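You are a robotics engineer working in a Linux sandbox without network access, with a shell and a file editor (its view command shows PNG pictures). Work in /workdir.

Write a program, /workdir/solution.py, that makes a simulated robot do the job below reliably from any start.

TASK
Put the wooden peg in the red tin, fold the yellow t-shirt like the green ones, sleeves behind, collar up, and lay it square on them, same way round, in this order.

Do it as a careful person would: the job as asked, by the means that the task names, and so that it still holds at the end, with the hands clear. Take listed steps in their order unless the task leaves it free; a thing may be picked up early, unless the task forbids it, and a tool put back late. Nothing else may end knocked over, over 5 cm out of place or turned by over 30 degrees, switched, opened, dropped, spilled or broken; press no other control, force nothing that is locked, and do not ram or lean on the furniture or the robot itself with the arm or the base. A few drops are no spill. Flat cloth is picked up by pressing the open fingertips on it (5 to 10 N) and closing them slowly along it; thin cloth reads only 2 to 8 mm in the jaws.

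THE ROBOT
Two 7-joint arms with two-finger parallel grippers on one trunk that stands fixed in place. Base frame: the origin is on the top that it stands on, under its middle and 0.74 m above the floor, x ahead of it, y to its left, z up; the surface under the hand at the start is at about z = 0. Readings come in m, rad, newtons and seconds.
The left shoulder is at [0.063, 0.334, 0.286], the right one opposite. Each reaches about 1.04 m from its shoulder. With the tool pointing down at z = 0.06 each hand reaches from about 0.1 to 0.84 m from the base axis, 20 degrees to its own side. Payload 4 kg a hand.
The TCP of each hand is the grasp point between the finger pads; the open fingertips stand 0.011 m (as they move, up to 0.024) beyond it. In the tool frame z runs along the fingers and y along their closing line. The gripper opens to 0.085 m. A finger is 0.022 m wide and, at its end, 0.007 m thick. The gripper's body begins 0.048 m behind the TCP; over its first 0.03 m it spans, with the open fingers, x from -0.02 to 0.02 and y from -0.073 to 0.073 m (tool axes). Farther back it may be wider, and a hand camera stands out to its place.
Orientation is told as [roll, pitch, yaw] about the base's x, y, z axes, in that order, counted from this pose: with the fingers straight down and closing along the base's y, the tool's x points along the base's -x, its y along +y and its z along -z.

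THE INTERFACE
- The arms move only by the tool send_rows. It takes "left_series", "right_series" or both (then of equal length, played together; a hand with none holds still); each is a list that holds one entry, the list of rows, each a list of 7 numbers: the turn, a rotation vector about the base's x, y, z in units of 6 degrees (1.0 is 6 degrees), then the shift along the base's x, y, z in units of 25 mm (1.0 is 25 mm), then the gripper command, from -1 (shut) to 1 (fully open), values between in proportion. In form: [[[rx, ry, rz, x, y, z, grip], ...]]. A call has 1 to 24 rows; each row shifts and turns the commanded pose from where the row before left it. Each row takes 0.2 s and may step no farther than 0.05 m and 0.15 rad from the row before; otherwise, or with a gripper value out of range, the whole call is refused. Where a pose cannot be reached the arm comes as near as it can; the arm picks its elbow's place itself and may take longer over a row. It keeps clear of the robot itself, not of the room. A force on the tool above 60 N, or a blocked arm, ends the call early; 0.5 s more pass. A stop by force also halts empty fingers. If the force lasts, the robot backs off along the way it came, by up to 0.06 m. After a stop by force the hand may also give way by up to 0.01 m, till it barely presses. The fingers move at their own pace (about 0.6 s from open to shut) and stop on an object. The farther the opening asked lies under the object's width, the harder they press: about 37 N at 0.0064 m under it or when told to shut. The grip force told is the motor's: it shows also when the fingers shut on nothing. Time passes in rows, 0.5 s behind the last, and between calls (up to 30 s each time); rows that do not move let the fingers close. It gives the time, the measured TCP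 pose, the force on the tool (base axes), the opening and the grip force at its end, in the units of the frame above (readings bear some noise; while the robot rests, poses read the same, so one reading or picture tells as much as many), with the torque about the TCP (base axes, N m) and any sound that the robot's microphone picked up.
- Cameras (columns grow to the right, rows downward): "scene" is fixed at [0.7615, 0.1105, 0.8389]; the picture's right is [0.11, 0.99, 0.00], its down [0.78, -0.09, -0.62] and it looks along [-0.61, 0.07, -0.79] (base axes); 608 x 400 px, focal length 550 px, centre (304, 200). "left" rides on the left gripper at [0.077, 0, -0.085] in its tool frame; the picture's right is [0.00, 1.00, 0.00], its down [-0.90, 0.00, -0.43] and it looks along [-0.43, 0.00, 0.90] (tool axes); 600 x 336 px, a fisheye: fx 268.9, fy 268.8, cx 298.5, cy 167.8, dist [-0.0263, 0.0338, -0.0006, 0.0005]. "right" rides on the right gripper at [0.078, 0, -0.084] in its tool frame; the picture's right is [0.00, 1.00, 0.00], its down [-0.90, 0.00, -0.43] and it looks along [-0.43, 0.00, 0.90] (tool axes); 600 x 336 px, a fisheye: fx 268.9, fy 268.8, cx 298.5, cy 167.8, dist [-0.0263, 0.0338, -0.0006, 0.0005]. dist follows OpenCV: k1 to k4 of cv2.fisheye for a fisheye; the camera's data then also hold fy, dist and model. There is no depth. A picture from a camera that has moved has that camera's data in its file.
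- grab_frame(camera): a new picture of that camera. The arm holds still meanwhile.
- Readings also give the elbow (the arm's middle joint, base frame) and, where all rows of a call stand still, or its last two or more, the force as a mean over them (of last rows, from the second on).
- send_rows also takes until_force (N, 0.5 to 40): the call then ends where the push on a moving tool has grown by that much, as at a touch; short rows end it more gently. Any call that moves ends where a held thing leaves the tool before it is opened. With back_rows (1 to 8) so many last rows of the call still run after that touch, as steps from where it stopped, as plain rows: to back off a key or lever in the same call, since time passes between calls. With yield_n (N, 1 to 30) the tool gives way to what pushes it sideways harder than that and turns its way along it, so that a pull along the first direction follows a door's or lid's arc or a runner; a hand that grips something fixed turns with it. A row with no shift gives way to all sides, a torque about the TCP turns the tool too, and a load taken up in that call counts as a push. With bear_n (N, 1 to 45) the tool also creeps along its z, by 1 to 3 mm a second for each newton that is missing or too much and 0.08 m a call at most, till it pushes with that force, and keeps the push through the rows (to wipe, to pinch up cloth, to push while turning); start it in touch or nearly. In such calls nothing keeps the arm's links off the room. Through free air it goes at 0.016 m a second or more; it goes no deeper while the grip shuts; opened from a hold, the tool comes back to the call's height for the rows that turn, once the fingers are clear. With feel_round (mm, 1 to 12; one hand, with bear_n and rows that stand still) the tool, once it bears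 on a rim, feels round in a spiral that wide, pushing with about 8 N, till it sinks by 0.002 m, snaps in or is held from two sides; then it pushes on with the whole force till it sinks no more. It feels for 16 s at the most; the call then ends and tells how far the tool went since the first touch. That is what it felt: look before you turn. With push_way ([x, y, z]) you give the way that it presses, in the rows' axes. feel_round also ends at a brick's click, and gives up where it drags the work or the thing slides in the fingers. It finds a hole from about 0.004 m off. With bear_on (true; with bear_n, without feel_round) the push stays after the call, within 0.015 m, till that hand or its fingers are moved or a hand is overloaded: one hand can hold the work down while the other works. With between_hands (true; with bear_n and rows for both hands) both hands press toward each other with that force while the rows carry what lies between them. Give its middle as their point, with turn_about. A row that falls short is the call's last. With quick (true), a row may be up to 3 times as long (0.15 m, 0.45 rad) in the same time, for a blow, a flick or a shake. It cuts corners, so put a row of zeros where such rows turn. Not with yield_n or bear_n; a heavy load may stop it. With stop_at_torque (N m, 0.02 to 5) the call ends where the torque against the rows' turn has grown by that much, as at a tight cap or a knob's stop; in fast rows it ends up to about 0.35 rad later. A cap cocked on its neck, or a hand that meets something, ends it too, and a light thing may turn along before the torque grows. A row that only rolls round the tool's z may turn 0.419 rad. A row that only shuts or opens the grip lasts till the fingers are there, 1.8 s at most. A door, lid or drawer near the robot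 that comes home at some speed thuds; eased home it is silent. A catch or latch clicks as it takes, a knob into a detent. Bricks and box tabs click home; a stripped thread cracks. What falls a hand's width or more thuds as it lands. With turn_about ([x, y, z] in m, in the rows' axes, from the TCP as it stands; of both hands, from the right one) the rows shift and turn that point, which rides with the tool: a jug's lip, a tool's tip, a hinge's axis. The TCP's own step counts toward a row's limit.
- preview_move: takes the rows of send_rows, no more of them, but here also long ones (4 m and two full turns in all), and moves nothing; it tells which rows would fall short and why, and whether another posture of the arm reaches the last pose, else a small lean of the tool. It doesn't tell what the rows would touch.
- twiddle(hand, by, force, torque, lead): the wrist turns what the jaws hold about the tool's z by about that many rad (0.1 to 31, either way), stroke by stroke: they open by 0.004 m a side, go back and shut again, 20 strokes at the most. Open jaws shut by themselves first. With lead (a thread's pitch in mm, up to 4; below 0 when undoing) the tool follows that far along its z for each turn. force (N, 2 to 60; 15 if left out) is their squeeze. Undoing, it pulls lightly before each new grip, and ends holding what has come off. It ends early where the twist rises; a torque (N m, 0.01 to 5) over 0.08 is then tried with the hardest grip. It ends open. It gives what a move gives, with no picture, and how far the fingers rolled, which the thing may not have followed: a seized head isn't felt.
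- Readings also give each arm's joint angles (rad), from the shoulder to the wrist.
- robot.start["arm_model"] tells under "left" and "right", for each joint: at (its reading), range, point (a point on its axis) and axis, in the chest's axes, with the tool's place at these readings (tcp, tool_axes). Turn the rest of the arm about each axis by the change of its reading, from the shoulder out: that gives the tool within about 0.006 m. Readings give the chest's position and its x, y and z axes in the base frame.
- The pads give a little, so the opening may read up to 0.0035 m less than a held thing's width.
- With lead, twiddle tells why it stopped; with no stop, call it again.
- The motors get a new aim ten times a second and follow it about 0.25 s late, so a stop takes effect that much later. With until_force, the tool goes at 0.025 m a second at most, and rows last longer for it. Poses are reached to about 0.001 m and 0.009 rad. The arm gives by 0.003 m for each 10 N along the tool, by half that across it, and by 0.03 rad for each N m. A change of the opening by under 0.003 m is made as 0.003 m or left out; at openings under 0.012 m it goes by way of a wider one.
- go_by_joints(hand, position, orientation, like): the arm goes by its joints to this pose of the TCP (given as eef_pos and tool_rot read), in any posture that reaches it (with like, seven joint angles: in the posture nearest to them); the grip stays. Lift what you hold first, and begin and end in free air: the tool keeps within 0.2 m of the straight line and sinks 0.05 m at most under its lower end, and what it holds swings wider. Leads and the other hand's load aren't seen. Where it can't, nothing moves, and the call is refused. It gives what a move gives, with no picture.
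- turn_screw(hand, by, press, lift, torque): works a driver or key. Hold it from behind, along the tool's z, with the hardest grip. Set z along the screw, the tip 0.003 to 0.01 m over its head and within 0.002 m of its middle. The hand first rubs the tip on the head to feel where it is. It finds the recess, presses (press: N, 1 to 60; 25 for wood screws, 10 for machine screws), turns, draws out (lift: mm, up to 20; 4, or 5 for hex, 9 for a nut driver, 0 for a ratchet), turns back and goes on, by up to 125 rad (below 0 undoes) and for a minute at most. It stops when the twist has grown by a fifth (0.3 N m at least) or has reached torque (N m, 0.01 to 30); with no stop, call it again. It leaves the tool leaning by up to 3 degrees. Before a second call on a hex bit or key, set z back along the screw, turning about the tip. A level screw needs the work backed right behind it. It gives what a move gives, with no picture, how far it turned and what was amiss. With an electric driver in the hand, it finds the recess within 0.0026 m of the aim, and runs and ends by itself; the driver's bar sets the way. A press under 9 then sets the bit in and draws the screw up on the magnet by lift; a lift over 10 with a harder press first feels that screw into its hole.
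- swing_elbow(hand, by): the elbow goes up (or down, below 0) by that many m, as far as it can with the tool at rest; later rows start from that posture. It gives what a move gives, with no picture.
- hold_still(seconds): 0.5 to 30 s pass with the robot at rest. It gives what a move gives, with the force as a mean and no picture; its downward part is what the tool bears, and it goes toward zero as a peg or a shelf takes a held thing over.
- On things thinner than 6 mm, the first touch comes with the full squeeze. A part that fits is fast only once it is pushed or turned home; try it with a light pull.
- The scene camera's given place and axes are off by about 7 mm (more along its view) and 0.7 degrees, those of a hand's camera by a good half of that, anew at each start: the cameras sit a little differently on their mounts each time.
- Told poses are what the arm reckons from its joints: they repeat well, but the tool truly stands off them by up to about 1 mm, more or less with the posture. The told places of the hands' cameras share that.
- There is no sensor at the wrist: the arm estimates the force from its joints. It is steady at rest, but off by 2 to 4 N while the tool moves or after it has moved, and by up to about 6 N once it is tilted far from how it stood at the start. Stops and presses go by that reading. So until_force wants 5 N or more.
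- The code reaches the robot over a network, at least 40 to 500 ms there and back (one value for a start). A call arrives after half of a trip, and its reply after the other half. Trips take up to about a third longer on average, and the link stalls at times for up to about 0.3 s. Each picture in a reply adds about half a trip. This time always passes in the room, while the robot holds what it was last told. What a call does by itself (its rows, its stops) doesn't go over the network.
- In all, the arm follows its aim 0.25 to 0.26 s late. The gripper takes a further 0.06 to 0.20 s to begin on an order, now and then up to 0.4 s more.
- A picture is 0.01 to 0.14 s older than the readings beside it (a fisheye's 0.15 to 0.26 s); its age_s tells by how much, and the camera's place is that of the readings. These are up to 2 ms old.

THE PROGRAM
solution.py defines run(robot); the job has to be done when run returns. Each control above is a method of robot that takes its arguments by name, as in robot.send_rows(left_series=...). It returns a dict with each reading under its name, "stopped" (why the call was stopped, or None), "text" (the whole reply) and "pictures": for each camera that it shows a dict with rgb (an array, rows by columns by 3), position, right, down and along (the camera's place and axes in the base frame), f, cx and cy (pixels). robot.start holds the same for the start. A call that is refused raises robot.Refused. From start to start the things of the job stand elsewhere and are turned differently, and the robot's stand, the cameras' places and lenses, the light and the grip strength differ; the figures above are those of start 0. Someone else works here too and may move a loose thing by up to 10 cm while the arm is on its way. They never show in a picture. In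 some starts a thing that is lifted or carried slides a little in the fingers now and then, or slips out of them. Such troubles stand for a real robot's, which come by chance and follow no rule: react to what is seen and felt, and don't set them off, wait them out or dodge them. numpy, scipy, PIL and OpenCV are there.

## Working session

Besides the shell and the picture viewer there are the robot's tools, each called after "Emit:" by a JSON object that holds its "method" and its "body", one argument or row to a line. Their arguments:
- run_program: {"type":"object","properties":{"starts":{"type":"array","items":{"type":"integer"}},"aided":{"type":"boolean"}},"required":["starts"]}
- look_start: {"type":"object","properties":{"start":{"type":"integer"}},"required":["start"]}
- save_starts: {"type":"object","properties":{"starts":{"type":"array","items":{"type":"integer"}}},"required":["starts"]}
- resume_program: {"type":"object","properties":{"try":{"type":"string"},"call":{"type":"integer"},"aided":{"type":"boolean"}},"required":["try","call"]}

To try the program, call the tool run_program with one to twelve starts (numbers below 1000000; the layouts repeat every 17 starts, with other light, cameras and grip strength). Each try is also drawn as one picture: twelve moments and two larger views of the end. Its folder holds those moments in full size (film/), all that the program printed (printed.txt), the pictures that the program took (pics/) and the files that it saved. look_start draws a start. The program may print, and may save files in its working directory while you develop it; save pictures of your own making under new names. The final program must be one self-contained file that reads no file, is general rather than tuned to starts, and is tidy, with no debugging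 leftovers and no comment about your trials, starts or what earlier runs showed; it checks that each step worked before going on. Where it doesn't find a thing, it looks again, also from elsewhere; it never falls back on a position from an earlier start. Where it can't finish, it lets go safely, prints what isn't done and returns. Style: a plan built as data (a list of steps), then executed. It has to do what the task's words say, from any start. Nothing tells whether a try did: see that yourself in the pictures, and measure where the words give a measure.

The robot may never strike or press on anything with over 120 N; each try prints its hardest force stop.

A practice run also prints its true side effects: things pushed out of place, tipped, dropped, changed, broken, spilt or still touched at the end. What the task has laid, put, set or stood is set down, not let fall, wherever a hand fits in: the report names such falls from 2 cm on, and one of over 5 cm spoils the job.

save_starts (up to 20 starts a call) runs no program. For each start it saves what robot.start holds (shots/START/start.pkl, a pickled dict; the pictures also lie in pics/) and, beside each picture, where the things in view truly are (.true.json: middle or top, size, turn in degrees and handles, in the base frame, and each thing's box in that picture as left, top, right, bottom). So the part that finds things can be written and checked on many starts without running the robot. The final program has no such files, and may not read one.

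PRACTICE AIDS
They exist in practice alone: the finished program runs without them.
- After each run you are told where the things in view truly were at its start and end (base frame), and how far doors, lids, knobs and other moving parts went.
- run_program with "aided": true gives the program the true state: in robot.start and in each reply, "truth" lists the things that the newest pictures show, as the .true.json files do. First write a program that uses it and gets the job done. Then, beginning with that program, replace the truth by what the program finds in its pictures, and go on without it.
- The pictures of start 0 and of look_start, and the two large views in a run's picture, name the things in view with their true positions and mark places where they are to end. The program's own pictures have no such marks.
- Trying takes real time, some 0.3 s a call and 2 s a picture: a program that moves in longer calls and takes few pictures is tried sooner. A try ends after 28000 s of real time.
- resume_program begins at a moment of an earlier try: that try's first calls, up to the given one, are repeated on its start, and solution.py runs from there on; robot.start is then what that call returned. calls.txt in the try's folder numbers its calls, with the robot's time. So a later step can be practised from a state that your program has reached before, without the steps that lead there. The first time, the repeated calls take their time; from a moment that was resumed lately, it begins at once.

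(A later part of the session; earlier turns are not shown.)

```bash
cd /workdir && cat src/f_job.py
```

```text
# ---------------------------------------------------------------- the robot at work

EYE = "right"                                   # the hand that does the looking
CAMERA = np.array([0.078, 0.0, -0.084])         # its camera's place in the tool frame
# Viewpoints as x, y, the camera's height, and the hand's heading against the arm's direction.
OVERVIEW = [(0.25, -0.08, 0.55, 2.2), (0.25, -0.08, 0.55, -0.9), (0.48, 0.18, 0.53, -0.5),
            (0.22, 0.22, 0.50, 0.5), (0.30, 0.12, 0.32, 1.6)]
ELSEWHERE = [(0.36, 0.34, 0.42, 0.0), (0.50, -0.10, 0.55, 1.0), (0.35, -0.38, 0.55, 1.2),
             (0.12, 0.15, 0.45, -0.6)]


class Job:
    """What the steps share: the arms, the camera, and what has been seen so far."""

    def __init__(self, robot):
        self.robot, self.arms, self.lens = robot, Arms(robot), Lens()
        self.last_seen = {}         # by finder: where its thing was
        self.doubted = None         # the measured place that a closer look last spoke against
        self.table_edge = None
        self.pile = None

    def picture(self):
        picture = self.robot.grab_frame(camera=EYE)["pictures"][EYE]
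        return {**picture, "opening": self.arms.width(EYE)}

    def look(self, x, y, height, turn=0.0):
        """A picture from straight above the point (x, y)."""
        place = np.array([x, y, height])
        for change in (0, 0.3, -0.3, 0.6, -0.6, 1.0, -1.0, 0):
            pose = Pose(place, self.arms.azimuth(EYE, place) + turn + change, -0.2)
            for _ in range(4):
                pose = self.arms.eased(EYE, pose.shifted(place - pose.tcp() - pose.axes() @ CAMERA), True)
            if (np.linalg.norm(place - pose.tcp() - pose.axes() @ CAMERA) < 0.015
                    and self.arms.strain(EYE, pose.tip, pose.heading, pose.lean, pose.roll) < 0.002):
                break
        self.arms.travel(EYE, pose)
        return self.picture()

    def chart(self, pictures, z):
        return Chart(self.lens, pictures, z)

    def note(self, finder, pictures, z):
        thing = finder(self.chart(pictures, z))
        if thing is not None:
            self.last_seen[finder] = thing.middle
        return thing

    def locate(self, name, finder, z, height, heading=None):
        """Find a thing, and measure it from straight above; sweep the table if it has gone."""
        viewpoints, sweep = OVERVIEW[1:4] + ELSEWHERE, []
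        for _ in range(len(viewpoints) + 3):
            guess = self.last_seen.pop(finder, None)
            if guess is not None:
                turn = 0.0 if heading is None else near_angle(heading - self.arms.azimuth(EYE, guess), 0.3, np.pi)
                pictures, thing = [], None
                for turn in (turn, turn - np.copysign(1.2, turn)):
                    if thing is None:
                        pictures.append(self.look(*guess[:2], height, turn))
                        thing = self.note(finder, pictures, z)
                if thing is not None and np.linalg.norm((thing.middle - guess)[:2]) < 0.13 * height:
                    return thing
                sweep += pictures
            if finder not in self.last_seen and viewpoints:
                sweep.append(self.look(*viewpoints.pop(0)))
                self.note(finder, sweep, z)
        raise Trouble(f"the {name} was not found")

    def still_there(self, blob, colour, picture):
        """Whether a close picture shows a thing where it was measured; two equal measurements outweigh it."""
        chart = self.chart([picture], blob.middle[2])
        missing = chart.bare() & morph(blob.mask, cv2.MORPH_ERODE, 11)
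        astray = morph(colour(chart), cv2.MORPH_OPEN, 3) & ~morph(blob.mask, cv2.MORPH_DILATE, 11)
        wrong = ((missing | astray) & chart.near(picture["position"], 0.2)).sum() * chart.CELL ** 2
        confirmed = self.doubted is not None and np.linalg.norm(blob.middle - self.doubted) < 0.008
        self.doubted = None if confirmed or wrong < 2.5e-4 else blob.middle
        LOG("still_there", wrong, confirmed)
        return self.doubted is None


def survey(job):
    """Look over the table, calibrate the camera on it, and note where things are."""
    job.arms.park("left")
    job.arms.jaws([EYE], OPEN)
    pictures = [job.look(*viewpoint) for viewpoint in OVERVIEW]
    job.lens.calibrate(pictures)
    pictures = pictures[:-1]
    job.table_edge = find_table_edge(job.chart(pictures, 0.0))
    for viewpoint in ELSEWHERE:
        if job.table_edge is None:
            pictures.append(job.look(*viewpoint))
            job.table_edge = find_table_edge(job.chart(pictures, 0.0))
    for finder, z in ((find_peg, PEG_LEVEL), (find_tin, TIN_HEIGHT), (find_pile, PILE_HEIGHT), (find_cloth, 0.0)):
        job.note(finder, pictures, z)


def check_table_known(job):
    if job.table_edge is None:
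        raise Trouble("the table's edge was not found")


def free_hands(job):
    """Set down whatever is held, let go of it, and take the hands away."""
    arms = job.arms
    shut = [h for h in HANDS if arms.opening[h] == 0]
    down = {h: [replace(arms.pose(h), tip=at(arms.pose(h).tip, 0.005))] for h in shut if arms.width(h) > 0.0012}
    if down:
        arms.glide(down, 0.1, may_roll=True, until_force=7)
    let_go(job, [h for h in HANDS if h in shut or arms.pose(h).tip[2] < 0.18])


def let_go(job, hands=HANDS):
    if hands:
        job.arms.jaws(hands, 0.03)
        job.arms.back_off(hands, 0.14)
    job.arms.park("left")
    job.arms.jaws([EYE], OPEN)


# ---------------------------------------------------------------- the peg

CARRY_HEIGHT = TIN_HEIGHT + 0.008       # of the peg over where it lies or will lie


def see_tin(job):
    return job.locate("tin", find_tin, TIN_HEIGHT, 0.34)


def see_peg(job):
    return job.locate("peg", find_peg, PEG_LEVEL, 0.34)


def lies_in(peg, tin):
    ahead, aside = Frame(tin.middle, tin.axis).measure(peg.outline)
    return np.abs(ahead).max() < tin.length / 2 + 0.002 and np.abs(aside).max() < tin.width / 2


def holds_peg(job):
    return 0.007 < job.arms.width(EYE) < 0.03


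def put_poses(job, tin, lean):
    """The ways to set the peg down along the tin's middle; a rolled hand keeps off the rim."""
    for flip, roll in product((1, -1), np.radians(np.arange(-24, 25, 3))):
        frame = Frame(tin.middle, flip * tin.axis)
        tip = frame.point(0, -0.02 * np.sin(roll), 0.007 + 0.011 * abs(np.sin(lean)))
        yield job.arms.unwound(EYE, Pose(tip, bearing(frame.axis), lean, roll))


def effort(job, pose):
    """How far a pose is from upright, and how hard the arm finds it."""
    arms = job.arms
    return (np.hypot(pose.lean, pose.roll) + max(0.0, abs(pose.heading - arms.azimuth(EYE, pose.tip)) - 2.0)
            + 30 * arms.strain(EYE, pose.tip + 0.06 * UP, pose.heading, pose.lean, pose.roll))


def take_pose(job, peg, tin):
    """The grasp across the peg's middle that suits both its place and the tin's."""
    options = []
    for lean in np.radians(np.arange(-36, 37, 3)):
        to_put = min(effort(job, put) for put in put_poses(job, tin, lean))
        for flip in (1, -1):
            take = Pose(at(peg.middle, 0.003 + 0.011 * abs(np.sin(lean))), bearing(flip * peg.axis), lean)
            take = job.arms.unwound(EYE, take)
            options.append((effort(job, take) - abs(lean) + to_put, take))
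    return min(options, key=lambda option: option[0])[1]


def take_peg(job, peg, tin):
    """Look again from close by, then grasp and lift the peg.  Returns the lean of the grasp."""
    arms, take = job.arms, take_pose(job, peg, tin)
    arms.travel(EYE, take.shifted(0.07 * UP))
    seen = job.note(find_peg, [job.picture()], PEG_LEVEL)
    if seen is None or np.linalg.norm(seen.middle - peg.middle) > 0.015 or abs(seen.axis @ peg.axis) < 0.98:
        raise Trouble("the peg no longer lies where it was seen")
    take = replace(take, tip=at(seen.middle, take.tip[2]),
                   heading=near_angle(bearing(seen.axis), take.heading, np.pi))
    arms.opening[EYE] = 0.05
    arms.move({EYE: [take.shifted(0.05 * UP)]})
    arms.glide({EYE: [take]}, 0.1, until_force=10)
    arms.jaws([EYE], 0.0)
    arms.move({EYE: [arms.pose(EYE).shifted((CARRY_HEIGHT + 0.003) * UP)]}, 0.1)
    if not holds_peg(job):
        raise Trouble("the peg is not in the fingers")
    return take.lean


def bring_peg(job, goal):
    """Carry the peg there at an even, low height."""
    way = np.linspace(job.arms.pose(EYE).numbers(), goal.numbers(), 7)[1:]
    try:
        job.arms.move({EYE: [Pose.of(numbers) for numbers in way]}, 0.15, may_roll=True)
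    finally:
        job.last_seen[find_peg] = job.arms.pose(EYE).tip
    if not holds_peg(job):
        raise Trouble("the peg has left the fingers")


def peg_offset(job, peg, picture):
    """How far the held peg's middle lies ahead of the fingertips, judged by its free end."""
    pose = job.arms.pose(EYE)
    chart = job.chart([picture], pose.tip[2] + PEG_LEVEL)
    ahead, aside = Frame(at(pose.tip, chart.z), compass(pose.heading)).measure(chart.points)
    end = morph(chart.wooden(), cv2.MORPH_OPEN, 3) & (np.abs(aside) < 0.012) & (np.abs(ahead - 0.055) < 0.04)
    return np.clip(np.percentile(ahead[end], 99) - peg.length / 2, -0.03, 0.03) if end.sum() > 15 else 0.0


def set_peg_down(job, peg, tin, lean):
    """Carry the peg into the tin, and let go of it only when it is down."""
    arms = job.arms
    for _ in range(4):
        heading = arms.pose(EYE).heading
        put = min(put_poses(job, tin, lean), key=lambda pose: effort(job, pose) + 0.02 * abs(pose.heading - heading))
        bring_peg(job, put.shifted(CARRY_HEIGHT * UP))
        picture = job.picture()
        if job.still_there(tin, Chart.red, picture):
            LOG("peg offset", peg_offset(job, peg, picture), put)
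            put = put.shifted(-peg_offset(job, peg, picture) * compass(put.heading))
            arms.move({EYE: [put.shifted(CARRY_HEIGHT * UP)]}, may_roll=True)
            arms.glide({EYE: [put.shifted(-0.001 * UP)]}, 0.1, may_roll=True, until_force=7)
            if not holds_peg(job) or arms.pose(EYE).tip[2] < put.tip[2] + 0.014:
                arms.jaws([EYE], 0.028)
                arms.back_off([EYE], 0.07)
                arms.jaws([EYE], OPEN)
                return
            arms.back_off([EYE], 0.03)
        tin = see_tin(job)
        job.last_seen[find_peg] = arms.pose(EYE).tip
    raise Trouble("the peg could not be brought down into the tin")


def put_peg_in_tin(job):
    tin, peg = see_tin(job), see_peg(job)
    LOG("tin", tin.middle, bearing(tin.axis), tin.length, tin.width, "peg", peg.middle, bearing(peg.axis), peg.length)
    if not lies_in(peg, tin):
        set_peg_down(job, peg, tin, take_peg(job, peg, tin))


def check_peg_in_tin(job):
    tin, peg = see_tin(job), see_peg(job)
    LOG("tin", tin.middle, bearing(tin.axis), tin.length, tin.width, "peg", peg.middle, bearing(peg.axis), peg.length)
    if not lies_in(peg, tin):
        raise Trouble("the peg does not lie in the tin")


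# ---------------------------------------------------------------- handling cloth


def holds_cloth(job, hand):
    return 0.0012 < job.arms.width(hand) < 0.016


def pinch(job, spots, cloth, opening=0.04):
    """Press the open fingertips on the cloth and close them along it, in each hand's spot."""
    arms, press = job.arms, dict(bear_n=7, push_way=[0, 0, -1])
    ready = {h: arms.eased(h, spots[h]).drawn_back(0.13) for h in HANDS}
    for hand in (EYE, "left"):
        arms.travel(hand, apart(ready)[hand])
    arms.opening = dict.fromkeys(HANDS, opening)
    arms.move({h: [ready[h]] for h in HANDS})
    if not job.still_there(cloth, Chart.yellow, job.picture()):
        raise Trouble("the t-shirt no longer lies where it was seen")
    hands = list(HANDS)
    for _ in range(3):
        arms.move({h: [spots[h].shifted(0.012 * UP)] for h in hands}, 0.15)
        arms.jaws(hands, opening, 8, **press)
        arms.jaws(hands, 0.0, 4, **press)
        arms.glide({h: [spots[h].shifted(0.025 * UP)] for h in hands}, 0.06)
        hands = [h for h in HANDS if not holds_cloth(job, h)]
        if not hands:
            return
        arms.jaws(hands, opening)
        arms.back_off(hands, 0.01)
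    raise Trouble("the fingers did not catch the cloth")


def carry(job, spots, stations, speed):
    """Move the line of cloth between the hands through the stations, and see that neither has lost it.

    A station is the line's middle, its direction from the right hand to the left, its length,
    and a roll of the hands.  The hands turn with the line.
    """
    first = bearing(spots["left"].tip - spots["right"].tip)
    paths = {h: [replace(spots[h], tip=middle + sign * way * length / 2, roll=roll,
                         heading=spots[h].heading + near_angle(bearing(way) - first))
                 for middle, way, length, roll in stations]
             for h, sign in (("left", 1), ("right", -1))}
    stopped = job.arms.glide(paths, speed)
    job.last_seen[find_cloth] = sum(job.arms.pose(h).tip for h in HANDS) / 2
    if stopped or not all(holds_cloth(job, h) for h in HANDS):
        raise Trouble(f"the cloth was not carried through: {stopped or 'it left the fingers'}")


def by_hand(job, one, other):
    """Give each of two poses to the hand on whose side it lies."""
    right, left = sorted((one, other), key=lambda pose: pose.tip[1])
    return {h: job.arms.unwound(h, pose) for h, pose in (("right", right), ("left", left))}


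# ---------------------------------------------------------------- the shirt

SHIRT_LENGTH = 0.487        # from the collar's points to the hem
SHIRT_HALF_WIDTH = 0.18
FOLD = 0.098                # from the shirt's middle line to each side fold
SHOULDER_INSET = 0.05       # the pinches' distances from the ends of a side fold
HEM_INSET = 0.018
GRIP_ASIDE = 0.068          # the last fold's pinches, from the middle line
SPLAY = 0.2                 # there the wrists lean away from each other
STEER = 0.3                 # leaning them this much farther keeps the hanging sides shut


def see_shirt(job):
    """The shirt with its collar and hem."""
    for turn in (0.0, 1.0, 2.0):
        cloth = job.locate("yellow t-shirt", find_cloth, 0.004, 0.55, bearing(job.table_edge.axis) + turn)
        shirt = find_shirt(cloth)
        if shirt:
            return shirt
    raise Trouble("the t-shirt's collar and hem were not made out")


def see_pile(job):
    job.pile = job.locate("pile of green t-shirts", find_pile, PILE_HEIGHT, 0.45)
    LOG("pile", job.pile.middle, np.degrees(bearing(job.pile.frame.axis)), job.pile.length, job.pile.width)
    return job.pile


def see_layout(job):
    """The measures of the shirt, which has to lie flat at its full length."""
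    layout = measure_layout(see_shirt(job))
    LOG("layout", round(layout.length, 3), np.array([layout.edge[-1], layout.edge[1], layout.reach[-1], layout.reach[1]]), half_widths(layout.frame, layout.blob, (0.07, 0.15, 0.25, 0.35, 0.45)))
    if not abs(layout.length - SHIRT_LENGTH) < 0.04:
        raise Trouble("the t-shirt does not lie flat")
    return layout


def work_place(job, shirt, pile):
    """Where the first fold is to lie: along the table's edge, clear of the pile and the arms."""
    edge = job.table_edge
    along = left_of(edge.axis) * np.sign(left_of(edge.axis) @ shirt.collar.axis)
    line = Frame(edge.point(-0.017), along)
    line = Frame(line.point(line.measure(shirt.blob.middle)[0]), along)
    columns = [at(job.arms.shoulder[h]) + 0.048 * compass(a) for h in HANDS for a in np.arange(0, 6.3, 0.3)]
    things = np.vstack([pile.blob.outline, columns])
    ahead = line.measure(things)[0][(line.origin - things) @ edge.axis < 2 * FOLD + 0.066]
    low, high = max(ahead[ahead < 0], default=-np.inf), min(ahead[ahead > 0], default=0.3)
    gap = np.clip((high - low - SHIRT_LENGTH) / 2, 0.01, 0.03)
    return Frame(line.point(min(high, 0.36) - gap - SHIRT_LENGTH), along)


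def fold_first_side(job):
    """Lift the shirt by the fold line on the table edge's side, and lay it out over that side."""
    pile, shirt, front = see_pile(job), see_shirt(job), job.table_edge.axis
    place = work_place(job, shirt, pile)
    side = int(np.sign(left_of(place.axis) @ front))
    hem = shirt.hem[side]
    spots = by_hand(job, Pose(shirt.collar.point(SHOULDER_INSET, side * FOLD), bearing(shirt.collar.axis)),
                    Pose(hem.point(SHIRT_HALF_WIDTH - FOLD, -side * HEM_INSET), bearing(side * left_of(hem.axis))))
    pinch(job, spots, shirt.blob)
    span = spots["left"].tip - spots["right"].tip
    middle, way = spots["right"].tip + span / 2, place.axis * np.sign(place.axis @ span)
    length = SHIRT_LENGTH - SHOULDER_INSET - HEM_INSET
    goal = place.point(SHOULDER_INSET + length / 2)
    held = {h: replace(spots[h], heading=near_angle(bearing(span), spots[h].heading, np.pi)) for h in HANDS}
    carry(job, held, [(at(middle, 0.06), unit(span), min(np.linalg.norm(span) + 0.01, length), 0),
                      (at(goal + ((middle - goal) @ front - 0.07) * front, 0.2), way, length - 0.025, 0),
                      (at(goal - 0.24 * front, 0.37), way, length, 0),
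                      (at(goal - 0.285 * front, 0.35), way, length, 0)], 0.2)
    carry(job, held, [(at(goal - back * front, z), way, length, side * roll) for back, z, roll in
                      ((0.285, 0.285, 0), (0.15, 0.135, 0.1), (0.04, 0.04, 0.15), (0, 0.02, 0.15))], 0.15)
    let_go(job)
    job.last_seen[find_cloth] = place.point(SHIRT_LENGTH / 2) - 0.15 * front


def sticks_out(layout):
    return sum(layout.reach.values()) > 2 * FOLD + 0.05


def fold_wide_side(job):
    """Lift the fold line of the side that sticks out, swing it inward till that side hangs, and lay it back."""
    layout = see_layout(job)
    if not sticks_out(layout):
        return
    frame, side = layout.frame, max(layout.reach, key=layout.reach.get)
    narrow = np.clip(sum(layout.edge.values()) - SHIRT_HALF_WIDTH, FOLD - 0.01, SHIRT_HALF_WIDTH)
    at_hem = FOLD + narrow - layout.edge[-side]
    spots = by_hand(job, Pose(frame.point(SHOULDER_INSET, side * FOLD), bearing(frame.axis)),
                    Pose(frame.point(layout.length - HEM_INSET, side * at_hem), bearing(frame.axis)))
    pinch(job, spots, layout.blob)
    span = spots["left"].tip - spots["right"].tip
    middle, inward = spots["right"].tip + span / 2, -side * left_of(frame.axis)
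    carry(job, spots, [(at(middle + shift * inward, z), unit(span), np.linalg.norm(span) + 0.005, 0) for shift, z in
                       ((0.03, 0.07), (0.09, 0.14), (0.16, 0.17), (0.17, 0.13), (0.09, 0.065), (0, 0.015))], 0.13)
    let_go(job)
    job.last_seen[find_cloth] = frame.point(layout.length / 2)


def check_sides_behind(job):
    if sticks_out(see_layout(job)):
        raise Trouble("a side of the t-shirt still sticks out")


def grips_across(job, middle, way, goal, goal_way):
    """Both hands' pinches across the strip, facing so that the wrists can follow its turn."""
    arms, options = job.arms, []
    turn = near_angle(bearing(goal_way) - bearing(way))
    for facing in (1, -1):
        spots, worst = {}, 0.0
        for h, sign in (("left", 1), ("right", -1)):
            pose = arms.unwound(h, Pose(middle + sign * GRIP_ASIDE * way, bearing(facing * way), facing * sign * SPLAY))
            wrist = np.array([pose.heading - arms.azimuth(h, pose.tip), pose.heading + turn - arms.azimuth(h, goal)])
            whole = near_angle(wrist.mean()) - wrist.mean()
            spots[h], worst = replace(pose, heading=pose.heading + whole), max(worst, *np.abs(wrist + whole))
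        options.append((worst + 0.3 * facing, spots))
    return min(options, key=lambda option: option[0])[1]


def lay_on_pile(job):
    """Lift the strip across its middle and lay it on the pile, the loose ends first."""
    layout, pile = see_layout(job), see_pile(job)
    strip, length, width = square_up(layout.blob, Frame(layout.blob.middle, layout.frame.axis))
    LOG("strip", np.array([length, width, *strip.measure(layout.frame.origin)]), half_widths(strip, layout.blob, (-0.18, -0.1, 0, 0.1, 0.2)))
    sense = np.sign(left_of(pile.frame.axis)[1])
    way, goal_way, gap = sense * left_of(strip.axis), sense * left_of(pile.frame.axis), 2 * GRIP_ASIDE
    middle, goal, high = strip.point(0.001), pile.frame.point(-0.13), PILE_HEIGHT + 0.28
    spots = grips_across(job, middle, way, goal, goal_way)
    pinch(job, spots, layout.blob, 0.06)
    steered = {h: replace(pose, lean=pose.lean + np.copysign(STEER, pose.lean)) for h, pose in spots.items()}
    forward = np.sign(left_of(compass(spots["left"].heading)) @ strip.axis)
    carry(job, steered, [(at(middle, 0.15), way, gap, 0)], 0.15)
    carry(job, steered, [(at(middle, high), way, gap, 0), (at((middle + goal) / 2, high), unit(way + goal_way), gap, 0),
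                         (at(goal, high - 0.01), goal_way, gap, 0)], 0.15)
    job.picture()  # LOG
    lay = [(pile.frame.point(ahead, 0, PILE_HEIGHT + z), goal_way, gap, forward * roll) for ahead, z, roll in
           ((-0.122, 0.223, 0), (0.0, 0.099, 0), (0.072, 0.04, 0.15), (0.103, 0.019, 0.3))]
    carry(job, steered, lay[:2], 0.12)
    carry(job, spots, lay[2:], 0.12)
    let_go(job)
    job.last_seen[find_cloth] = pile.middle


def check_on_pile(job):
    """The folded shirt has to cover the pile, its edges on the pile's and its collar at the same end."""
    pile, cloth = job.pile, job.locate("yellow t-shirt", find_cloth, PILE_HEIGHT + 0.02, 0.45)
    ahead, aside = pile.frame.measure(cloth.outline)
    LOG("result", np.round([ahead.min(), ahead.max(), aside.min(), aside.max()], 3), half_widths(pile.frame, cloth, (-0.08, -0.04, 0, 0.05, 0.1)))
    off = np.abs([-ahead.min() - pile.length / 2, ahead.max() - pile.length / 2,
                  -aside.min() - pile.width / 2, aside.max() - pile.width / 2]).max()
    if off > 0.025:
        raise Trouble(f"an edge of the t-shirt lies {100 * off:.1f} cm off the pile's")
    collar = find_collar(cloth.chart, cloth)
    LOG("collar", off, collar and (pile.frame.measure(collar.origin), collar.axis @ pile.frame.axis))
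    if collar is None or collar.axis @ pile.frame.axis < 0.9 or abs(pile.frame.measure(collar.origin)[1]) > 0.03:
        raise Trouble("the collar does not show where the pile's does")


# ---------------------------------------------------------------- the plan

@dataclass
class Step:
    name: str
    act: Callable       # both take the job, and raise Trouble where something is amiss
    check: Callable
    attempts: int


PLAN = [
    Step("look over the table", survey, check_table_known, 2),
    Step("put the peg in the tin", put_peg_in_tin, check_peg_in_tin, 8),
    Step("lay the t-shirt out with one side behind", fold_first_side, see_layout, 4),
    Step("fold its other side behind", fold_wide_side, check_sides_behind, 4),
    Step("fold it in half and lay it on the pile", lay_on_pile, check_on_pile, 3),
]


def perform(job, step):
    """Do the step and check it; after a trouble, free the hands and try again."""
    for _ in range(step.attempts):
        try:
            step.act(job)
            step.check(job)
            return True
        except Trouble as trouble:
            print(f"Trying to {step.name}: {trouble}.")
            LOG("TROUBLE", step.name, trouble)
        try:
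            free_hands(job)
        except Trouble as trouble:
            print(f"Freeing the hands: {trouble}.")
    return False


def run(robot):
    job = Job(robot)
    for number, step in enumerate(PLAN):
        if not perform(job, step):
            print("Not done:", "; ".join(step.name for step in PLAN[number:]) + ".")
            return
    print("Done: the peg is in the tin and the t-shirt lies folded on the pile.")
```

```bash
cd /workdir && cat dev/why.py dev/v3.py dev/proxy.py dev/build.sh; ls runs/013_start93; python3 dev/why.py 013 8 92 93 94 95
```

```text
import sys; sys.path.insert(0,'/workdir/dev')
from load import *
n=int(sys.argv[2])
for s in sys.argv[3:]:
    d=f'{sys.argv[1]}_start{s}'; print('==',s)
    L=[l for l in open(f'/workdir/runs/{d}/log.txt') if 'grab_frame' not in l]
    for l in L[-n:]: print(l.rstrip().replace(', ',',')[:300])
    R=[r for r in replies(d) if isinstance(r[2],dict)]
    print([l for l in R[-1][2]['text'].split('\n') if 'row' in l or 'stop' in l])

def variant(robot):
    import os; k = int(os.getcwd().split('start')[-1]) if 'start' in os.getcwd() else 0
    v = dict(zip('GRIP_ASIDE SPLAY STEER'.split(), [(0.06,0.25,0.1),(0.06,0.25,0.25),(0.06,0.25,0.4),(0.075,0.17,0.2),(0.075,0.17,0.45),(0.068,0.2,0.3)][k % 6]))
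    globals().update(v); LOG('variant', k, v); PLAN[-1].attempts = 1
    import warnings; warnings.simplefilter('ignore')


# ================= development wrapper (not part of the final program)
import pickle as _pk, time as _tm, traceback as _tb
_LOG = open('log.txt', 'w'); _T0 = _tm.time(); TAG = ['']
def log(*a): print(*a, file=_LOG, flush=True)
def LOG(*a): log('   >>', *a)
np.set_printoptions(precision=4, suppress=True)
class _Proxy:
    def __init__(s, r):
        s._r = r; s.start = r.start; s.Refused = r.Refused; s._n = 0; s._f = open('replies.pkl', 'wb')
        _pk.dump(('start', {}, r.start), s._f); s._f.flush()
    def __getattr__(s, name):
        def call(**k):
            s._n += 1
            import sys
            st = []; f = sys._getframe(1)
            while f and len(st) < 7: st.append(f.f_code.co_name); f = f.f_back
            st = [x for x in st if x not in ('send', 'glide', 'move', '<listcomp>', '<genexpr>', 'run', '_run', '<module>')][:3]
            try: L = getattr(s._r, name)(**k)
            except s.Refused as e:
                log(s._n, name, st, 'REFUSED', e); _pk.dump((name, k, str(e)), s._f); s._f.flush(); raise
            _pk.dump((name, dict(k, _stack=st), L), s._f); s._f.flush()
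            if name == 'send_rows':
                log(s._n, '<'.join(st), f"t={L['t']} real={_tm.time()-_T0:.0f}", 'STOP ' + str(L['stopped']) if L['stopped'] else '',
                    *[f"| {h[0]} {np.round(L[h+'_eef_pos'],3).tolist()} w={L[h+'_width']} g={L[h+'_grasp_force']} Fz={L[h+'_ft_force'][2]} j={np.round(L[h+'_joint angles'],1).tolist()}" for h in HANDS if h + '_series' in k],
                    *[kk + ':' + str(v)[:200] for kk, v in L.items() if 'short' in kk or 'note' in kk or 'sound' in kk])
            elif name == 'go_by_joints':
                h = k['hand']; log(s._n, 'GBJ', '<'.join(st), f"t={L['t']} real={_tm.time()-_T0:.0f}", 'STOP ' + str(L['stopped']) if L['stopped'] else '', h[0], np.round(L[h+'_eef_pos'],3).tolist(), 'like', np.round(k['like'],1).tolist(), 'got', np.round(L[h+'_joint angles'],1).tolist(), 'w', L[h+'_width'])
            elif name == 'preview_move': log(s._n, name, '<'.join(st), L['text'][:260].replace('\n', ' '))
            else: log(s._n, name, k, '<'.join(st))
            return L
        return call
_run = run
def run(robot):
    import os; log('cwd', os.getcwd())
    if 'variant' in globals(): variant(robot)
    try: _run(_Proxy(robot))
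    except Exception: log(_tb.format_exc()); print(_tb.format_exc()[-600:])


def half_widths(frame, blob, stations):
    ahead, aside = frame.measure(blob.outline)
    return str(np.nan_to_num(np.round([[1000 * np.mean(side * aside[(np.abs(ahead - s) < 0.012) & (side * aside > 0.03)]) for side in (-1, 1)] for s in stations])).astype(int).tolist()).replace(' ', '')
cd /workdir; cat src/*.py dev/proxy.py $1 > solution.py; python3 -c "import ast;ast.parse(open('solution.py').read())"
calls.txt
film
film.png
lens.pkl
log.txt
pics
printed.txt
replies.pkl
solution.py
== 92
103 carry<lay_on_pile<perform t=278.2 real=1338  | l [0.522,0.288,0.33] w=0.0082 g=8.2 Fz=-0.7 j=[2.5,-1.0,1.6,1.0,0.6,2.0,1.7] | r [0.422,0.18,0.33] w=0.0066 g=7.8 Fz=-2.0 j=[1.5,0.4,0.7,1.6,-0.3,0.6,-3.1]
105 carry<lay_on_pile<perform t=281.7 real=1399  | l [0.619,0.2,0.158] w=0.0082 g=7.9 Fz=0.1 j=[2.8,-1.4,1.7,0.7,0.7,1.9,1.8] | r [0.517,0.092,0.158] w=0.0066 g=8.1 Fz=0.1 j=[0.8,0.6,0.1,1.8,-0.9,0.1,-2.2]
106 carry<lay_on_pile<perform t=283.6 real=1432  | l [0.656,0.155,0.116] w=0.0082 g=7.9 Fz=-0.1 j=[3.1,-1.4,1.6,0.6,1.2,1.9,1.7] | r [0.578,0.045,0.103] w=0.0066 g=7.5 Fz=1.2 j=[0.7,0.8,0.3,1.3,-0.6,0.9,-2.5]
   >> TROUBLE fold it in half and lay it on the pile the cloth was not carried through: a hand fell short of its goal
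107 free_hands<perform t=286.4 real=1480 STOP stopped in row 3 (right hand): the force on the tool changed by as much as was asked; the commanded pose now lies on the row's line,as far along as the tool got | l [0.656,0.154,0.078] w=0.0082 g=8.0 Fz=2.0 j=[3.0,-1.4,1.6,0.6,1.2,1.8,1.7] | r [0.58,0.04
108 jaws<let_go<free_hands t=288.6 real=1512  | l [0.656,0.155,0.077] w=0.03 g=0.1 Fz=1.1 j=[3.0,-1.4,1.6,0.6,1.2,1.8,1.7] | r [0.58,0.044,0.077] w=0.03 g=0.1 Fz=0.0 j=[0.7,0.9,0.3,1.3,-0.6,0.8,-2.5]
109 back_off<let_go<free_hands t=289.8 real=1523  | l [0.664,0.16,0.099] w=0.03 g=0.0 Fz=0.1 j=[3.1,-1.4,1.6,0.6,1.2,1.9,1.8] | r [0.576,0.037,0.103] w=0.03 g=0.1 Fz=-1.7 j=[0.7,0.8,0.3,1.3,-0.6,0.9,-2.5]
110 travel<park<let_go t=291.0 real=1535  | l [0.663,0.162,0.132] w=0.03 g=0.0 Fz=0.0 j=[3.1,-1.4,1.6,0.6,1.2,1.9,1.7]
['left hand out of reach, approached as far as the arm can: row 1 (row 1: joint 1 at its end (1 is at the shoulder); short by 0.011 m and 0.0 rad)']
== 93
102 carry<lay_on_pile<perform t=267.1 real=1236  | l [0.512,0.341,0.331] w=0.0075 g=9.7 Fz=-0.3 j=[2.4,-0.8,1.8,1.1,0.5,1.8,1.9] | r [0.396,0.22,0.332] w=0.0073 g=8.4 Fz=-1.1 j=[1.5,0.6,0.8,1.1,-0.5,1.2,-3.1]
104 carry<lay_on_pile<perform t=270.1 real=1291  | l [0.606,0.251,0.162] w=0.0075 g=9.6 Fz=0.3 j=[2.7,-1.1,2.0,1.0,0.6,1.6,1.9] | r [0.491,0.13,0.161] w=0.0073 g=8.7 Fz=0.8 j=[1.2,0.7,0.7,1.5,-0.7,0.7,-2.6]
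105 carry<lay_on_pile<perform t=272.7 real=1347  | l [0.663,0.189,0.097] w=0.0075 g=9.0 Fz=1.6 j=[3.1,-1.4,1.7,0.7,1.3,1.8,1.7] | r [0.565,0.067,0.089] w=0.0073 g=8.7 Fz=0.6 j=[0.8,1.0,0.5,1.2,-0.8,1.1,-2.4]
   >> TROUBLE fold it in half and lay it on the pile the cloth was not carried through: a hand fell short of its goal
106 free_hands<perform t=274.7 real=1385 STOP stopped in row 2 (right hand): the force on the tool changed by as much as was asked; the commanded pose now lies on the row's line,as far along as the tool got | l [0.664,0.189,0.078] w=0.008 g=9.5 Fz=2.7 j=[3.1,-1.4,1.7,0.7,1.3,1.8,1.7] | r [0.566,0.06
107 jaws<let_go<free_hands t=276.0 real=1406  | l [0.664,0.189,0.078] w=0.03 g=0.0 Fz=1.1 j=[3.1,-1.4,1.7,0.7,1.3,1.8,1.7] | r [0.565,0.066,0.074] w=0.0305 g=0.2 Fz=0.0 j=[0.8,1.0,0.5,1.2,-0.8,1.1,-2.4]
108 back_off<let_go<free_hands t=277.6 real=1426  | l [0.665,0.189,0.089] w=0.03 g=0.1 Fz=0.3 j=[3.1,-1.4,1.6,0.7,1.4,1.9,1.7] | r [0.567,0.058,0.101] w=0.0305 g=0.0 Fz=1.0 j=[0.8,0.9,0.5,1.2,-0.8,1.1,-2.4]
109 travel<park<let_go t=278.6 real=1437  | l [0.665,0.189,0.1] w=0.03 g=0.2 Fz=-0.4 j=[3.1,-1.4,1.6,0.7,1.4,1.9,1.7]
['left hand out of reach, approached as far as the arm can: row 1 (row 1: joint 1 at its end (1 is at the shoulder); short by 0.016 m and 0.0 rad)']
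== 94
104 carry<lay_on_pile<perform t=265.7 real=1247  | l [0.514,0.354,0.332] w=0.0048 g=39.8 Fz=-1.8 j=[2.4,-1.1,1.4,1.0,0.7,2.0,1.7] | r [0.396,0.225,0.33] w=0.0048 g=39.4 Fz=-0.6 j=[1.6,0.5,0.8,1.5,-0.4,0.7,-3.1]
106 carry<lay_on_pile<perform t=268.9 real=1311  | l [0.611,0.267,0.158] w=0.0048 g=39.7 Fz=-1.9 j=[2.7,-1.4,1.6,0.8,0.8,1.9,1.9] | r [0.491,0.136,0.158] w=0.0048 g=39.9 Fz=0.9 j=[1.1,0.6,0.4,1.8,-1.0,0.3,-2.2]
107 carry<lay_on_pile<perform t=271.4 real=1369  | l [0.668,0.199,0.096] w=0.0048 g=39.3 Fz=-0.2 j=[3.1,-1.4,1.6,0.7,1.4,1.9,1.7] | r [0.57,0.078,0.089] w=0.0048 g=39.6 Fz=-0.7 j=[0.7,1.0,0.5,1.1,-0.8,1.1,-2.5]
   >> TROUBLE fold it in half and lay it on the pile the cloth was not carried through: a hand fell short of its goal
108 free_hands<perform t=273.3 real=1418 STOP stopped in row 2 (right hand): the force on the tool changed by as much as was asked; the commanded pose now lies on the row's line,as far along as the tool got | l [0.668,0.199,0.077] w=0.0048 g=40.0 Fz=1.0 j=[3.1,-1.4,1.7,0.7,1.4,1.8,1.7] | r [0.57,0.0
109 jaws<let_go<free_hands t=274.7 real=1445  | l [0.668,0.199,0.077] w=0.0294 g=0.0 Fz=-0.5 j=[3.1,-1.4,1.7,0.7,1.4,1.8,1.7] | r [0.571,0.077,0.073] w=0.0301 g=0.1 Fz=0.2 j=[0.7,1.0,0.5,1.1,-0.8,1.1,-2.5]
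110 back_off<let_go<free_hands t=275.8 real=1463  | l [0.671,0.2,0.089] w=0.0294 g=0.0 Fz=-0.5 j=[3.1,-1.4,1.7,0.7,1.3,1.8,1.7] | r [0.572,0.069,0.102] w=0.0301 g=0.0 Fz=-0.6 j=[0.7,1.0,0.5,1.1,-0.7,1.2,-2.5]
111 travel<park<let_go t=276.8 real=1473  | l [0.67,0.201,0.1] w=0.0294 g=0.0 Fz=-0.4 j=[3.1,-1.4,1.7,0.7,1.3,1.9,1.7]
['left hand out of reach, approached as far as the arm can: row 1 (row 1: joint 1 at its end (1 is at the shoulder); short by 0.015 m and 0.0 rad)']
== 95
102 carry<lay_on_pile<perform t=258.0 real=1408  | l [0.694,0.128,0.093] w=0.0081 g=7.5 Fz=10.4 j=[0.5,1.3,0.6,0.4,-0.2,1.7,2.0] | r [0.59,0.017,0.075] w=0.0081 g=6.8 Fz=-3.8 j=[0.4,0.9,-0.1,1.2,-0.3,0.9,-2.6]
   >> TROUBLE fold it in half and lay it on the pile the cloth was not carried through: a hand fell short of its goal
103 free_hands<perform t=262.2 real=1476 STOP stopped in row 2 (left hand): the force on the tool changed by as much as was asked (hand on the other arm); the commanded pose now lies on the row's line,as far along as the tool got | l [0.69,0.127,0.076] w=0.0081 g=7.0 Fz=4.3 j=[0.7,1.4,1.4,0.5,-1.0,1
104 jaws<let_go<free_hands t=263.4 real=1493  | l [0.691,0.127,0.074] w=0.03 g=0.2 Fz=1.5 j=[0.7,1.4,1.4,0.5,-1.0,1.7,2.2] | r [0.602,0.017,0.073] w=0.0296 g=0.1 Fz=-0.4 j=[0.3,1.0,-0.3,1.2,-0.1,0.9,-2.7]
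105 back_off<let_go<free_hands t=265.6 real=1506  | l [0.687,0.117,0.242] w=0.03 g=0.0 Fz=2.5 j=[0.7,1.2,1.5,0.5,-0.9,1.8,2.2] | r [0.523,-0.094,0.242] w=0.0296 g=0.0 Fz=-1.0 j=[0.0,0.6,-0.4,1.4,-0.2,1.1,-2.6]
106 travel<park<let_go t=266.6 real=1507  | l [0.684,0.117,0.322] w=0.03 g=0.0 Fz=0.6 j=[0.8,1.1,1.5,0.5,-0.9,1.8,2.2]
107 GBJ swing<travel<park t=273.9 real=1515  l [0.412,0.628,0.64] like [-0.7,0.1,0.0,0.9,0.0,1.9,-0.0] got [-0.6,0.1,0.1,0.8,-0.0,1.6,0.0] w 0.03
108 jaws<let_go<free_hands t=275.3 real=1517  | r [0.523,-0.094,0.242] w=0.0851 g=0.1 Fz=-1.1 j=[0.0,0.6,-0.4,1.4,-0.2,1.1,-2.6]
[]
```

```bash
cd /workdir && cat src/d_eye.py src/e_find.py
```

```text
# ---------------------------------------------------------------- seeing

def blur(layer, cells):
    return cv2.GaussianBlur(layer.astype(np.float32), (0, 0), cells)


def disc(cells):
    return cv2.getStructuringElement(cv2.MORPH_ELLIPSE, (cells, cells))


def morph(mask, how, cells):
    return cv2.morphologyEx(mask.astype(np.uint8), how, disc(cells)) > 0


class Lens:
    """A hand's fisheye camera, with its true seat on the mount and its colour cast."""

    def __init__(self):
        self.mount = np.zeros(6)    # shift and turn off the told place, in the camera's axes
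        self.cast = np.zeros(2)     # redness and yellowness of the bare table

    @staticmethod
    def frame(picture):
        return np.array([picture["right"], picture["down"], picture["along"]])

    def rays(self, picture, points):
        told = (points - picture["position"]) @ self.frame(picture).T
        return (told - self.mount[:3]) @ Rotation.from_rotvec(self.mount[3:]).as_matrix()

    def pixels(self, picture, points):
        """Columns and rows of the points, and whether the fingers leave them in view."""
        rays = self.rays(picture, points)
        radius = np.hypot(rays[..., 0], rays[..., 1]) + 1e-9
        angle = np.arctan2(radius, rays[..., 2])
        scale = angle * np.polyval([*picture["dist"][::-1], 1.0], angle ** 2) / radius
        across, down = rays[..., 0] * scale, rays[..., 1] * scale
        column, row = picture["cx"] + picture["f"] * across, picture["cy"] + picture["fy"] * down
        off_finger = np.abs(across) - 4.2 * picture["opening"]
        lowest = np.select([off_finger < -0.1, off_finger > 0.17], [0.48, 0.27], 0.09 + 0.8 * picture["opening"])
        clear = (angle < 1.0) & (row > 1) & (down < lowest)
        return column.astype(np.float32), row.astype(np.float32), clear

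    def calibrate(self, pictures):
        """Find the cast, and the seat with which the table's grain agrees in all pictures."""
        whole = Chart(self, pictures)
        tints = np.stack([whole.redness, whole.yellowness], -1)[whole.seen & whole.near((0.12, 0), 0.28)]
        self.cast = self.cast + np.median(tints[np.abs(tints).max(1) < 0.3], axis=0)
        charts = [Chart(self, [p]) for p in pictures]
        bare = np.array([morph(c.bare(), cv2.MORPH_ERODE, 9) for c in charts])
        shared = bare.sum(0) > 1
        if shared.sum() < 3000:
            return
        spots, shown = whole.place(np.argwhere(shared)[::4]), bare[:, shared][:, ::4]

        def misfit(mount, grains):
            self.mount = mount
            values = []
            for picture, grain in zip(pictures, grains):
                ways = self.rays(picture, spots) @ self.frame(picture)
                seen_at = picture["position"] - ways * picture["position"][2] / ways[:, 2:]
                values.append(whole.sample(grain, seen_at))
            mean = (values * shown).sum(0) / shown.sum(0)
            return np.concatenate([(values - mean)[shown] / 0.02, mount / 0.005])

        for cells in (3.0, 1.8, 1.0):
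            grains = [(blur(c.light * b, cells) / (blur(b, cells) + 1e-3)
                       - blur(c.light * b, 3 * cells) / (blur(b, 3 * cells) + 1e-3)) * b
                      for c, b in ((c, c.bare()) for c in charts)]
            self.mount = least_squares(misfit, self.mount, args=(grains,), loss="soft_l1", jac=(
                lambda m, g: np.stack([(misfit(m + d, g) - misfit(m - d, g)) / 6e-4
                                       for d in 3e-4 * np.eye(6)], 1)), max_nfev=15).x
        if np.abs(self.mount).max() > 0.03:
            self.mount = np.zeros(6)


class Chart:
    """A plan view of the level z, put together from pictures, and its colours as masks."""

    CELL = 0.002
    ORIGIN = np.array([-0.25, -0.7])
    SHAPE = (600, 700)

    def __init__(self, lens, pictures, z=0.0):
        self.z = z
        self.points = self.place(np.stack(np.indices(self.SHAPE), -1))
        self.rgb = np.zeros((*self.SHAPE, 3), np.float32)
        finest = np.full(self.SHAPE, np.inf)
        for picture in pictures:
            column, row, clear = lens.pixels(picture, self.points)
            coarseness = np.linalg.norm(self.points - picture["position"], axis=-1)
            better = clear & (coarseness < finest)
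            view = cv2.remap(picture["rgb"].astype(np.float32), column, row, cv2.INTER_LINEAR)
            self.rgb[better], finest[better] = view[better], coarseness[better]
        self.seen = np.isfinite(finest)
        red, green, blue = np.moveaxis(np.log(blur(self.rgb, 0.6) + 12), -1, 0)
        self.light = (red + green + blue) / 3
        self.redness = (red - green - lens.cast[0]) * self.seen
        self.yellowness = (green - blue - lens.cast[1]) * self.seen

    def place(self, cells):
        """Base coordinates of cells given as (row, column)."""
        flat = self.ORIGIN + self.CELL * np.asarray(cells, float)
        return np.concatenate([flat, np.full_like(flat[..., :1], self.z)], -1)

    def sample(self, layer, points):
        cells = np.moveaxis((np.asarray(points)[..., :2] - self.ORIGIN) / self.CELL, -1, 0)
        return map_coordinates(layer.astype(np.float32, copy=False), cells, order=1)

    def near(self, point, radius):
        return np.linalg.norm(self.points[..., :2] - np.asarray(point)[:2], axis=-1) < radius

    def bare(self):
        grey = self.seen & (np.abs(self.redness + self.yellowness) < 0.15) & (self.yellowness - self.redness < 0.15)
        usual = np.median(self.light[grey]) if grey.any() else 0.0
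        return morph(morph(grey & (self.light < usual + 0.3), cv2.MORPH_CLOSE, 3), cv2.MORPH_OPEN, 5)

    def glaring(self):
        return self.rgb[..., :2].min(-1) > 205

    def yellow(self):
        pale = self.glaring() & (self.yellowness - self.redness > 0.18)
        return pale | (self.yellowness > 0.38) & (self.redness > -0.03) & (self.redness < 0.48)

    def green(self):
        return (self.yellowness - self.redness > 0.22) & (self.redness < -0.03) & ~self.glaring()

    def orange(self):
        return (self.redness > 0.42) & (self.yellowness > 0.22)

    def red(self):
        return (self.redness > 0.45) & (self.redness > 2.4 * self.yellowness)

    def wooden(self):
        return ((self.redness + self.yellowness > 0.3) & (self.yellowness > 0.13) & (self.yellowness < 0.5)
                & (self.redness > 0.05) & (self.redness < 0.48))

    def blobs(self, mask, least_area):
        """The mask's patches with their holes filled, largest first."""
        outlines, _ = cv2.findContours(mask.astype(np.uint8), cv2.RETR_EXTERNAL, cv2.CHAIN_APPROX_NONE)
        outlines = [o for o in outlines if cv2.contourArea(o) * self.CELL ** 2 > least_area]
        return [Blob(self, o) for o in sorted(outlines, key=cv2.contourArea, reverse=True)]


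class Blob:
    """A patch of a chart, with the smallest rectangle round it."""

    def __init__(self, chart, outline):
        self.chart = chart
        self.mask = cv2.drawContours(np.zeros(chart.SHAPE, np.uint8), [outline], -1, 1, cv2.FILLED) > 0
        self.outline = chart.place(outline[:, 0, ::-1])
        self.points = chart.points[self.mask]
        self.area = len(self.points) * chart.CELL ** 2
        self.whole = bool(chart.seen[morph(self.mask, cv2.MORPH_DILATE, 5)].all())
        corners = chart.place(cv2.boxPoints(cv2.minAreaRect(outline))[:, ::-1])
        short, long = sorted([corners[1] - corners[0], corners[2] - corners[1]], key=np.linalg.norm)
        self.middle, self.axis = corners.mean(0), unit(long)
        self.length, self.width = np.linalg.norm([long, short], axis=1) + chart.CELL
        self.fullness = self.area / (self.length * self.width)
        self.hull_fullness = cv2.contourArea(cv2.convexHull(outline)) * chart.CELL ** 2 / (self.length * self.width)


# ---------------------------------------------------------------- finding things

PEG_LEVEL = 0.012       # where the outline of a lying peg shows
TIN_HEIGHT = 0.04
PILE_HEIGHT = 0.04


@dataclass
class Frame:
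    """A place on the table with a direction: ahead along the axis, aside to the left of it."""
    origin: np.ndarray
    axis: np.ndarray

    def point(self, ahead, aside=0.0, z=0.0):
        return at(self.origin + ahead * self.axis + aside * left_of(self.axis), z)

    def measure(self, points):
        offset = np.asarray(points) - self.origin
        return offset @ self.axis, offset @ left_of(self.axis)


def fit_line(points, way):
    """The straight line through most of the points, as a frame that points roughly that way."""
    if len(points) < 2:
        raise Trouble("an edge was not made out")
    line = cv2.fitLine(np.float32(points[:, :2] * 1000), cv2.DIST_HUBER, 0, 0.01, 0.001).ravel()
    axis = at(line[:2])
    return Frame(at(line[2:] / 1000), axis * np.sign(axis @ way))


def find_table_edge(chart):
    """The table's front edge: the axis points off the table."""
    bare = chart.bare()
    beyond = chart.seen & ~bare & ~morph(chart.yellow() | chart.green(), cv2.MORPH_DILATE, 7)
    rim = bare & morph(morph(beyond, cv2.MORPH_OPEN, 11), cv2.MORPH_DILATE, 3)
    lines = cv2.HoughLines(rim.astype(np.uint8), 2, np.radians(0.5), 80)
    for reach, angle in [] if lines is None else lines[:, 0]:
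        normal = np.array([np.sin(angle), np.cos(angle), 0.0])
        distance = reach * chart.CELL + at(chart.ORIGIN) @ normal
        outward = normal * np.sign(distance)
        if outward[0] > 0.3 and abs(distance) > 0.25:
            points = chart.points[rim]
            line = fit_line(points[np.abs(points @ normal - distance) < 0.012], left_of(outward))
            return Frame(line.origin, -left_of(line.axis))
    return None


def find_tin(chart):
    for blob in chart.blobs(morph(chart.red(), cv2.MORPH_CLOSE, 5), 0.006):
        if blob.whole and blob.hull_fullness > 0.8 and blob.width > 0.06 and blob.length < 0.22:
            return blob
    return None


def find_peg(chart):
    """The slim wooden thing that lies on the table, on the pile or in the tin."""
    cloth = morph(morph(chart.yellow(), cv2.MORPH_OPEN, 11), cv2.MORPH_DILATE, 7)
    ground = chart.bare() | chart.red() | chart.green()
    wood = morph(morph(chart.wooden() & ~cloth, cv2.MORPH_CLOSE, 5), cv2.MORPH_OPEN, 3)
    pegs = []
    for blob in chart.blobs(wood, 5e-4):
        if blob.whole and 0.07 < blob.length < 0.14 and blob.width < 0.035 and blob.fullness > 0.55:
            ring = morph(blob.mask, cv2.MORPH_DILATE, 15) & ~morph(blob.mask, cv2.MORPH_DILATE, 7)
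            pegs.append((ground[ring].mean(), blob))
    share, peg = max(pegs, key=lambda p: p[0], default=(0, None))
    return peg if share > 0.5 else None


def middle_of(chart, mask):
    """The middle of the mask's largest patch, if there is one as large as a coin."""
    blobs = chart.blobs(morph(mask, cv2.MORPH_OPEN, 3), 2.5e-4)
    return blobs[0].points.mean(0) if blobs else None


@dataclass
class Pile:
    blob: Blob
    frame: Frame        # at its middle; the axis points from the collar to the fold
    length: float
    width: float

    @property
    def middle(self):
        return at(self.frame.origin, PILE_HEIGHT)


def find_pile(chart):
    """The green oblong with a printed pot on it; the pot lies far from the collar."""
    cloth = chart.green() | morph(chart.orange() & ~chart.red(), cv2.MORPH_DILATE, 7)
    for blob in chart.blobs(morph(cloth, cv2.MORPH_OPEN, 7), 0.03):
        pot = middle_of(chart, chart.orange() & blob.mask)
        if pot is None or not blob.whole or blob.fullness < 0.7 or blob.length > 0.36:
            continue
        down = compass(near_angle(bearing(blob.axis), bearing(pot - blob.middle), np.pi / 2))
        return Pile(blob, *square_up(blob, Frame(blob.middle, down)))
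    return None


def square_up(blob, frame):
    """Middle, direction, length and width of a folded shirt, by its two sides and its fold."""
    ahead, aside = frame.measure(blob.outline)
    waist = np.abs(ahead - (ahead.max() + ahead.min()) / 2) < 0.33 * np.ptp(ahead)
    sides = [fit_line(blob.outline[waist & (sign * aside > 0)], frame.axis) for sign in (1, -1)]
    frame = Frame((sides[0].origin + sides[1].origin) / 2, unit(sides[0].axis + sides[1].axis))
    width = frame.measure(sides[0].origin)[1] - frame.measure(sides[1].origin)[1]
    ahead, aside = frame.measure(blob.outline)
    top, foot = ahead.min(), np.median(ahead[(np.abs(aside) < 0.35 * width) & (ahead > 0)])
    return Frame(frame.point((top + foot) / 2), frame.axis), foot - top, width


@dataclass
class Shirt:
    blob: Blob
    collar: Frame       # between the collar's two points; the axis points toward the hem
    hem: dict           # by side, +1 for left of the axis: frames at the hem's corners, axis along the hem


def find_collar(chart, blob):
    """The collar lies beyond the printed plant: two points with a hollow between them."""
    inner = morph(blob.mask, cv2.MORPH_ERODE, 7)
    pot, leaves = middle_of(chart, chart.orange() & inner), chart.points[chart.green() & inner]
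    if pot is None or len(leaves) < 50:
        return None
    frame = Frame(leaves.mean(0), unit(pot - leaves.mean(0)))
    for _ in range(3):
        ahead, aside = frame.measure(blob.outline)
        top = [np.flatnonzero((ahead < 0.05) & (np.abs(aside - sign * 0.055) < 0.035)) for sign in (1, -1)]
        if not all(len(t) for t in top):
            return None
        left, right = (blob.outline[t[ahead[t] < ahead[t].min() + 0.002]].mean(0) for t in top)
        frame = Frame(at((left + right) / 2), unit(left_of(right - left)))
    ahead, aside = frame.measure(blob.outline)
    hollow = ahead[np.abs(aside) < 0.015].min()
    return frame if 0.004 < hollow < 0.04 and 0.08 < np.linalg.norm(left - right) < 0.16 else None


def find_hem(blob, collar):
    """The two sharpest corners of the end that lies away from the collar."""
    outline, count = blob.outline, len(blob.outline)
    before, after = np.roll(outline, 25, 0) - outline, np.roll(outline, -25, 0) - outline
    angle = np.arctan2(np.cross(after, before)[:, 2], (after * before).sum(1))
    angle = (angle * np.sign(np.cross(outline, np.roll(outline, -1, 0))[:, 2].sum())) % (2 * np.pi)
    distance = np.linalg.norm(outline - collar.origin, axis=1)
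    angle[distance < 0.64 * distance.max()] = np.inf
    first = np.argmin(angle)
    second = np.argmin(np.where(np.linalg.norm(outline - outline[first], axis=1) > 0.13, angle, np.inf))
    if angle[second] > np.radians(125):
        return None
    corners = []
    for tip, other in ((first, second), (second, first)):
        sense = 1 if (other - tip) % count < count / 2 else -1
        hem, seam = (fit_line(edge, edge[-1] - edge[0]) for edge in
                     (outline[(tip + way * np.arange(5, 42)) % count] for way in (sense, -sense)))
        if abs(hem.axis @ seam.axis) > 0.8:
            return None
        crossing = seam.measure(hem.origin)[1] / (hem.axis @ left_of(seam.axis))
        corners.append(Frame(hem.point(-crossing), hem.axis))
    return dict(zip((-1, 1), sorted(corners, key=lambda c: collar.measure(c.origin)[1])))


def find_cloth(chart):
    blobs = chart.blobs(morph(chart.yellow(), cv2.MORPH_OPEN, 3), 0.02)
    return blobs[0] if blobs and blobs[0].whole else None


def find_shirt(blob):
    collar = find_collar(blob.chart, blob)
    hem = collar and find_hem(blob, collar)
    return Shirt(blob, collar, hem) if hem else None


@dataclass
class Layout:
    blob: Blob
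    frame: Frame        # at the collar; the axis runs along the wider side's edge
    length: float
    edge: dict          # by side: how far the edge below the sleeves lies from the axis
    reach: dict         # by side: how far the cloth reaches from it, sleeves and all


def measure_layout(shirt):
    """The measures of a shirt that lies stretched out."""
    outline = shirt.blob.outline
    ahead, aside = shirt.collar.measure(outline)
    waist = (ahead > 0.26) & (ahead < 0.44)
    centre = aside[waist].mean() if waist.any() else 0.0
    lines = {s: fit_line(outline[waist & (s * (aside - centre) > 0.01)], shirt.collar.axis) for s in (1, -1)}
    frame = Frame(shirt.collar.origin, lines[max(lines, key=lambda s: (s * aside[ahead < 0.26]).max())].axis)
    ahead, aside = frame.measure(outline)
    length = np.median(ahead[(np.abs(aside) < 0.07) & (ahead > 0.2)])
    return Layout(shirt.blob, frame, length, {s: s * frame.measure(lines[s].origin)[1] for s in lines},
                  {s: (s * aside).max() for s in lines})
```

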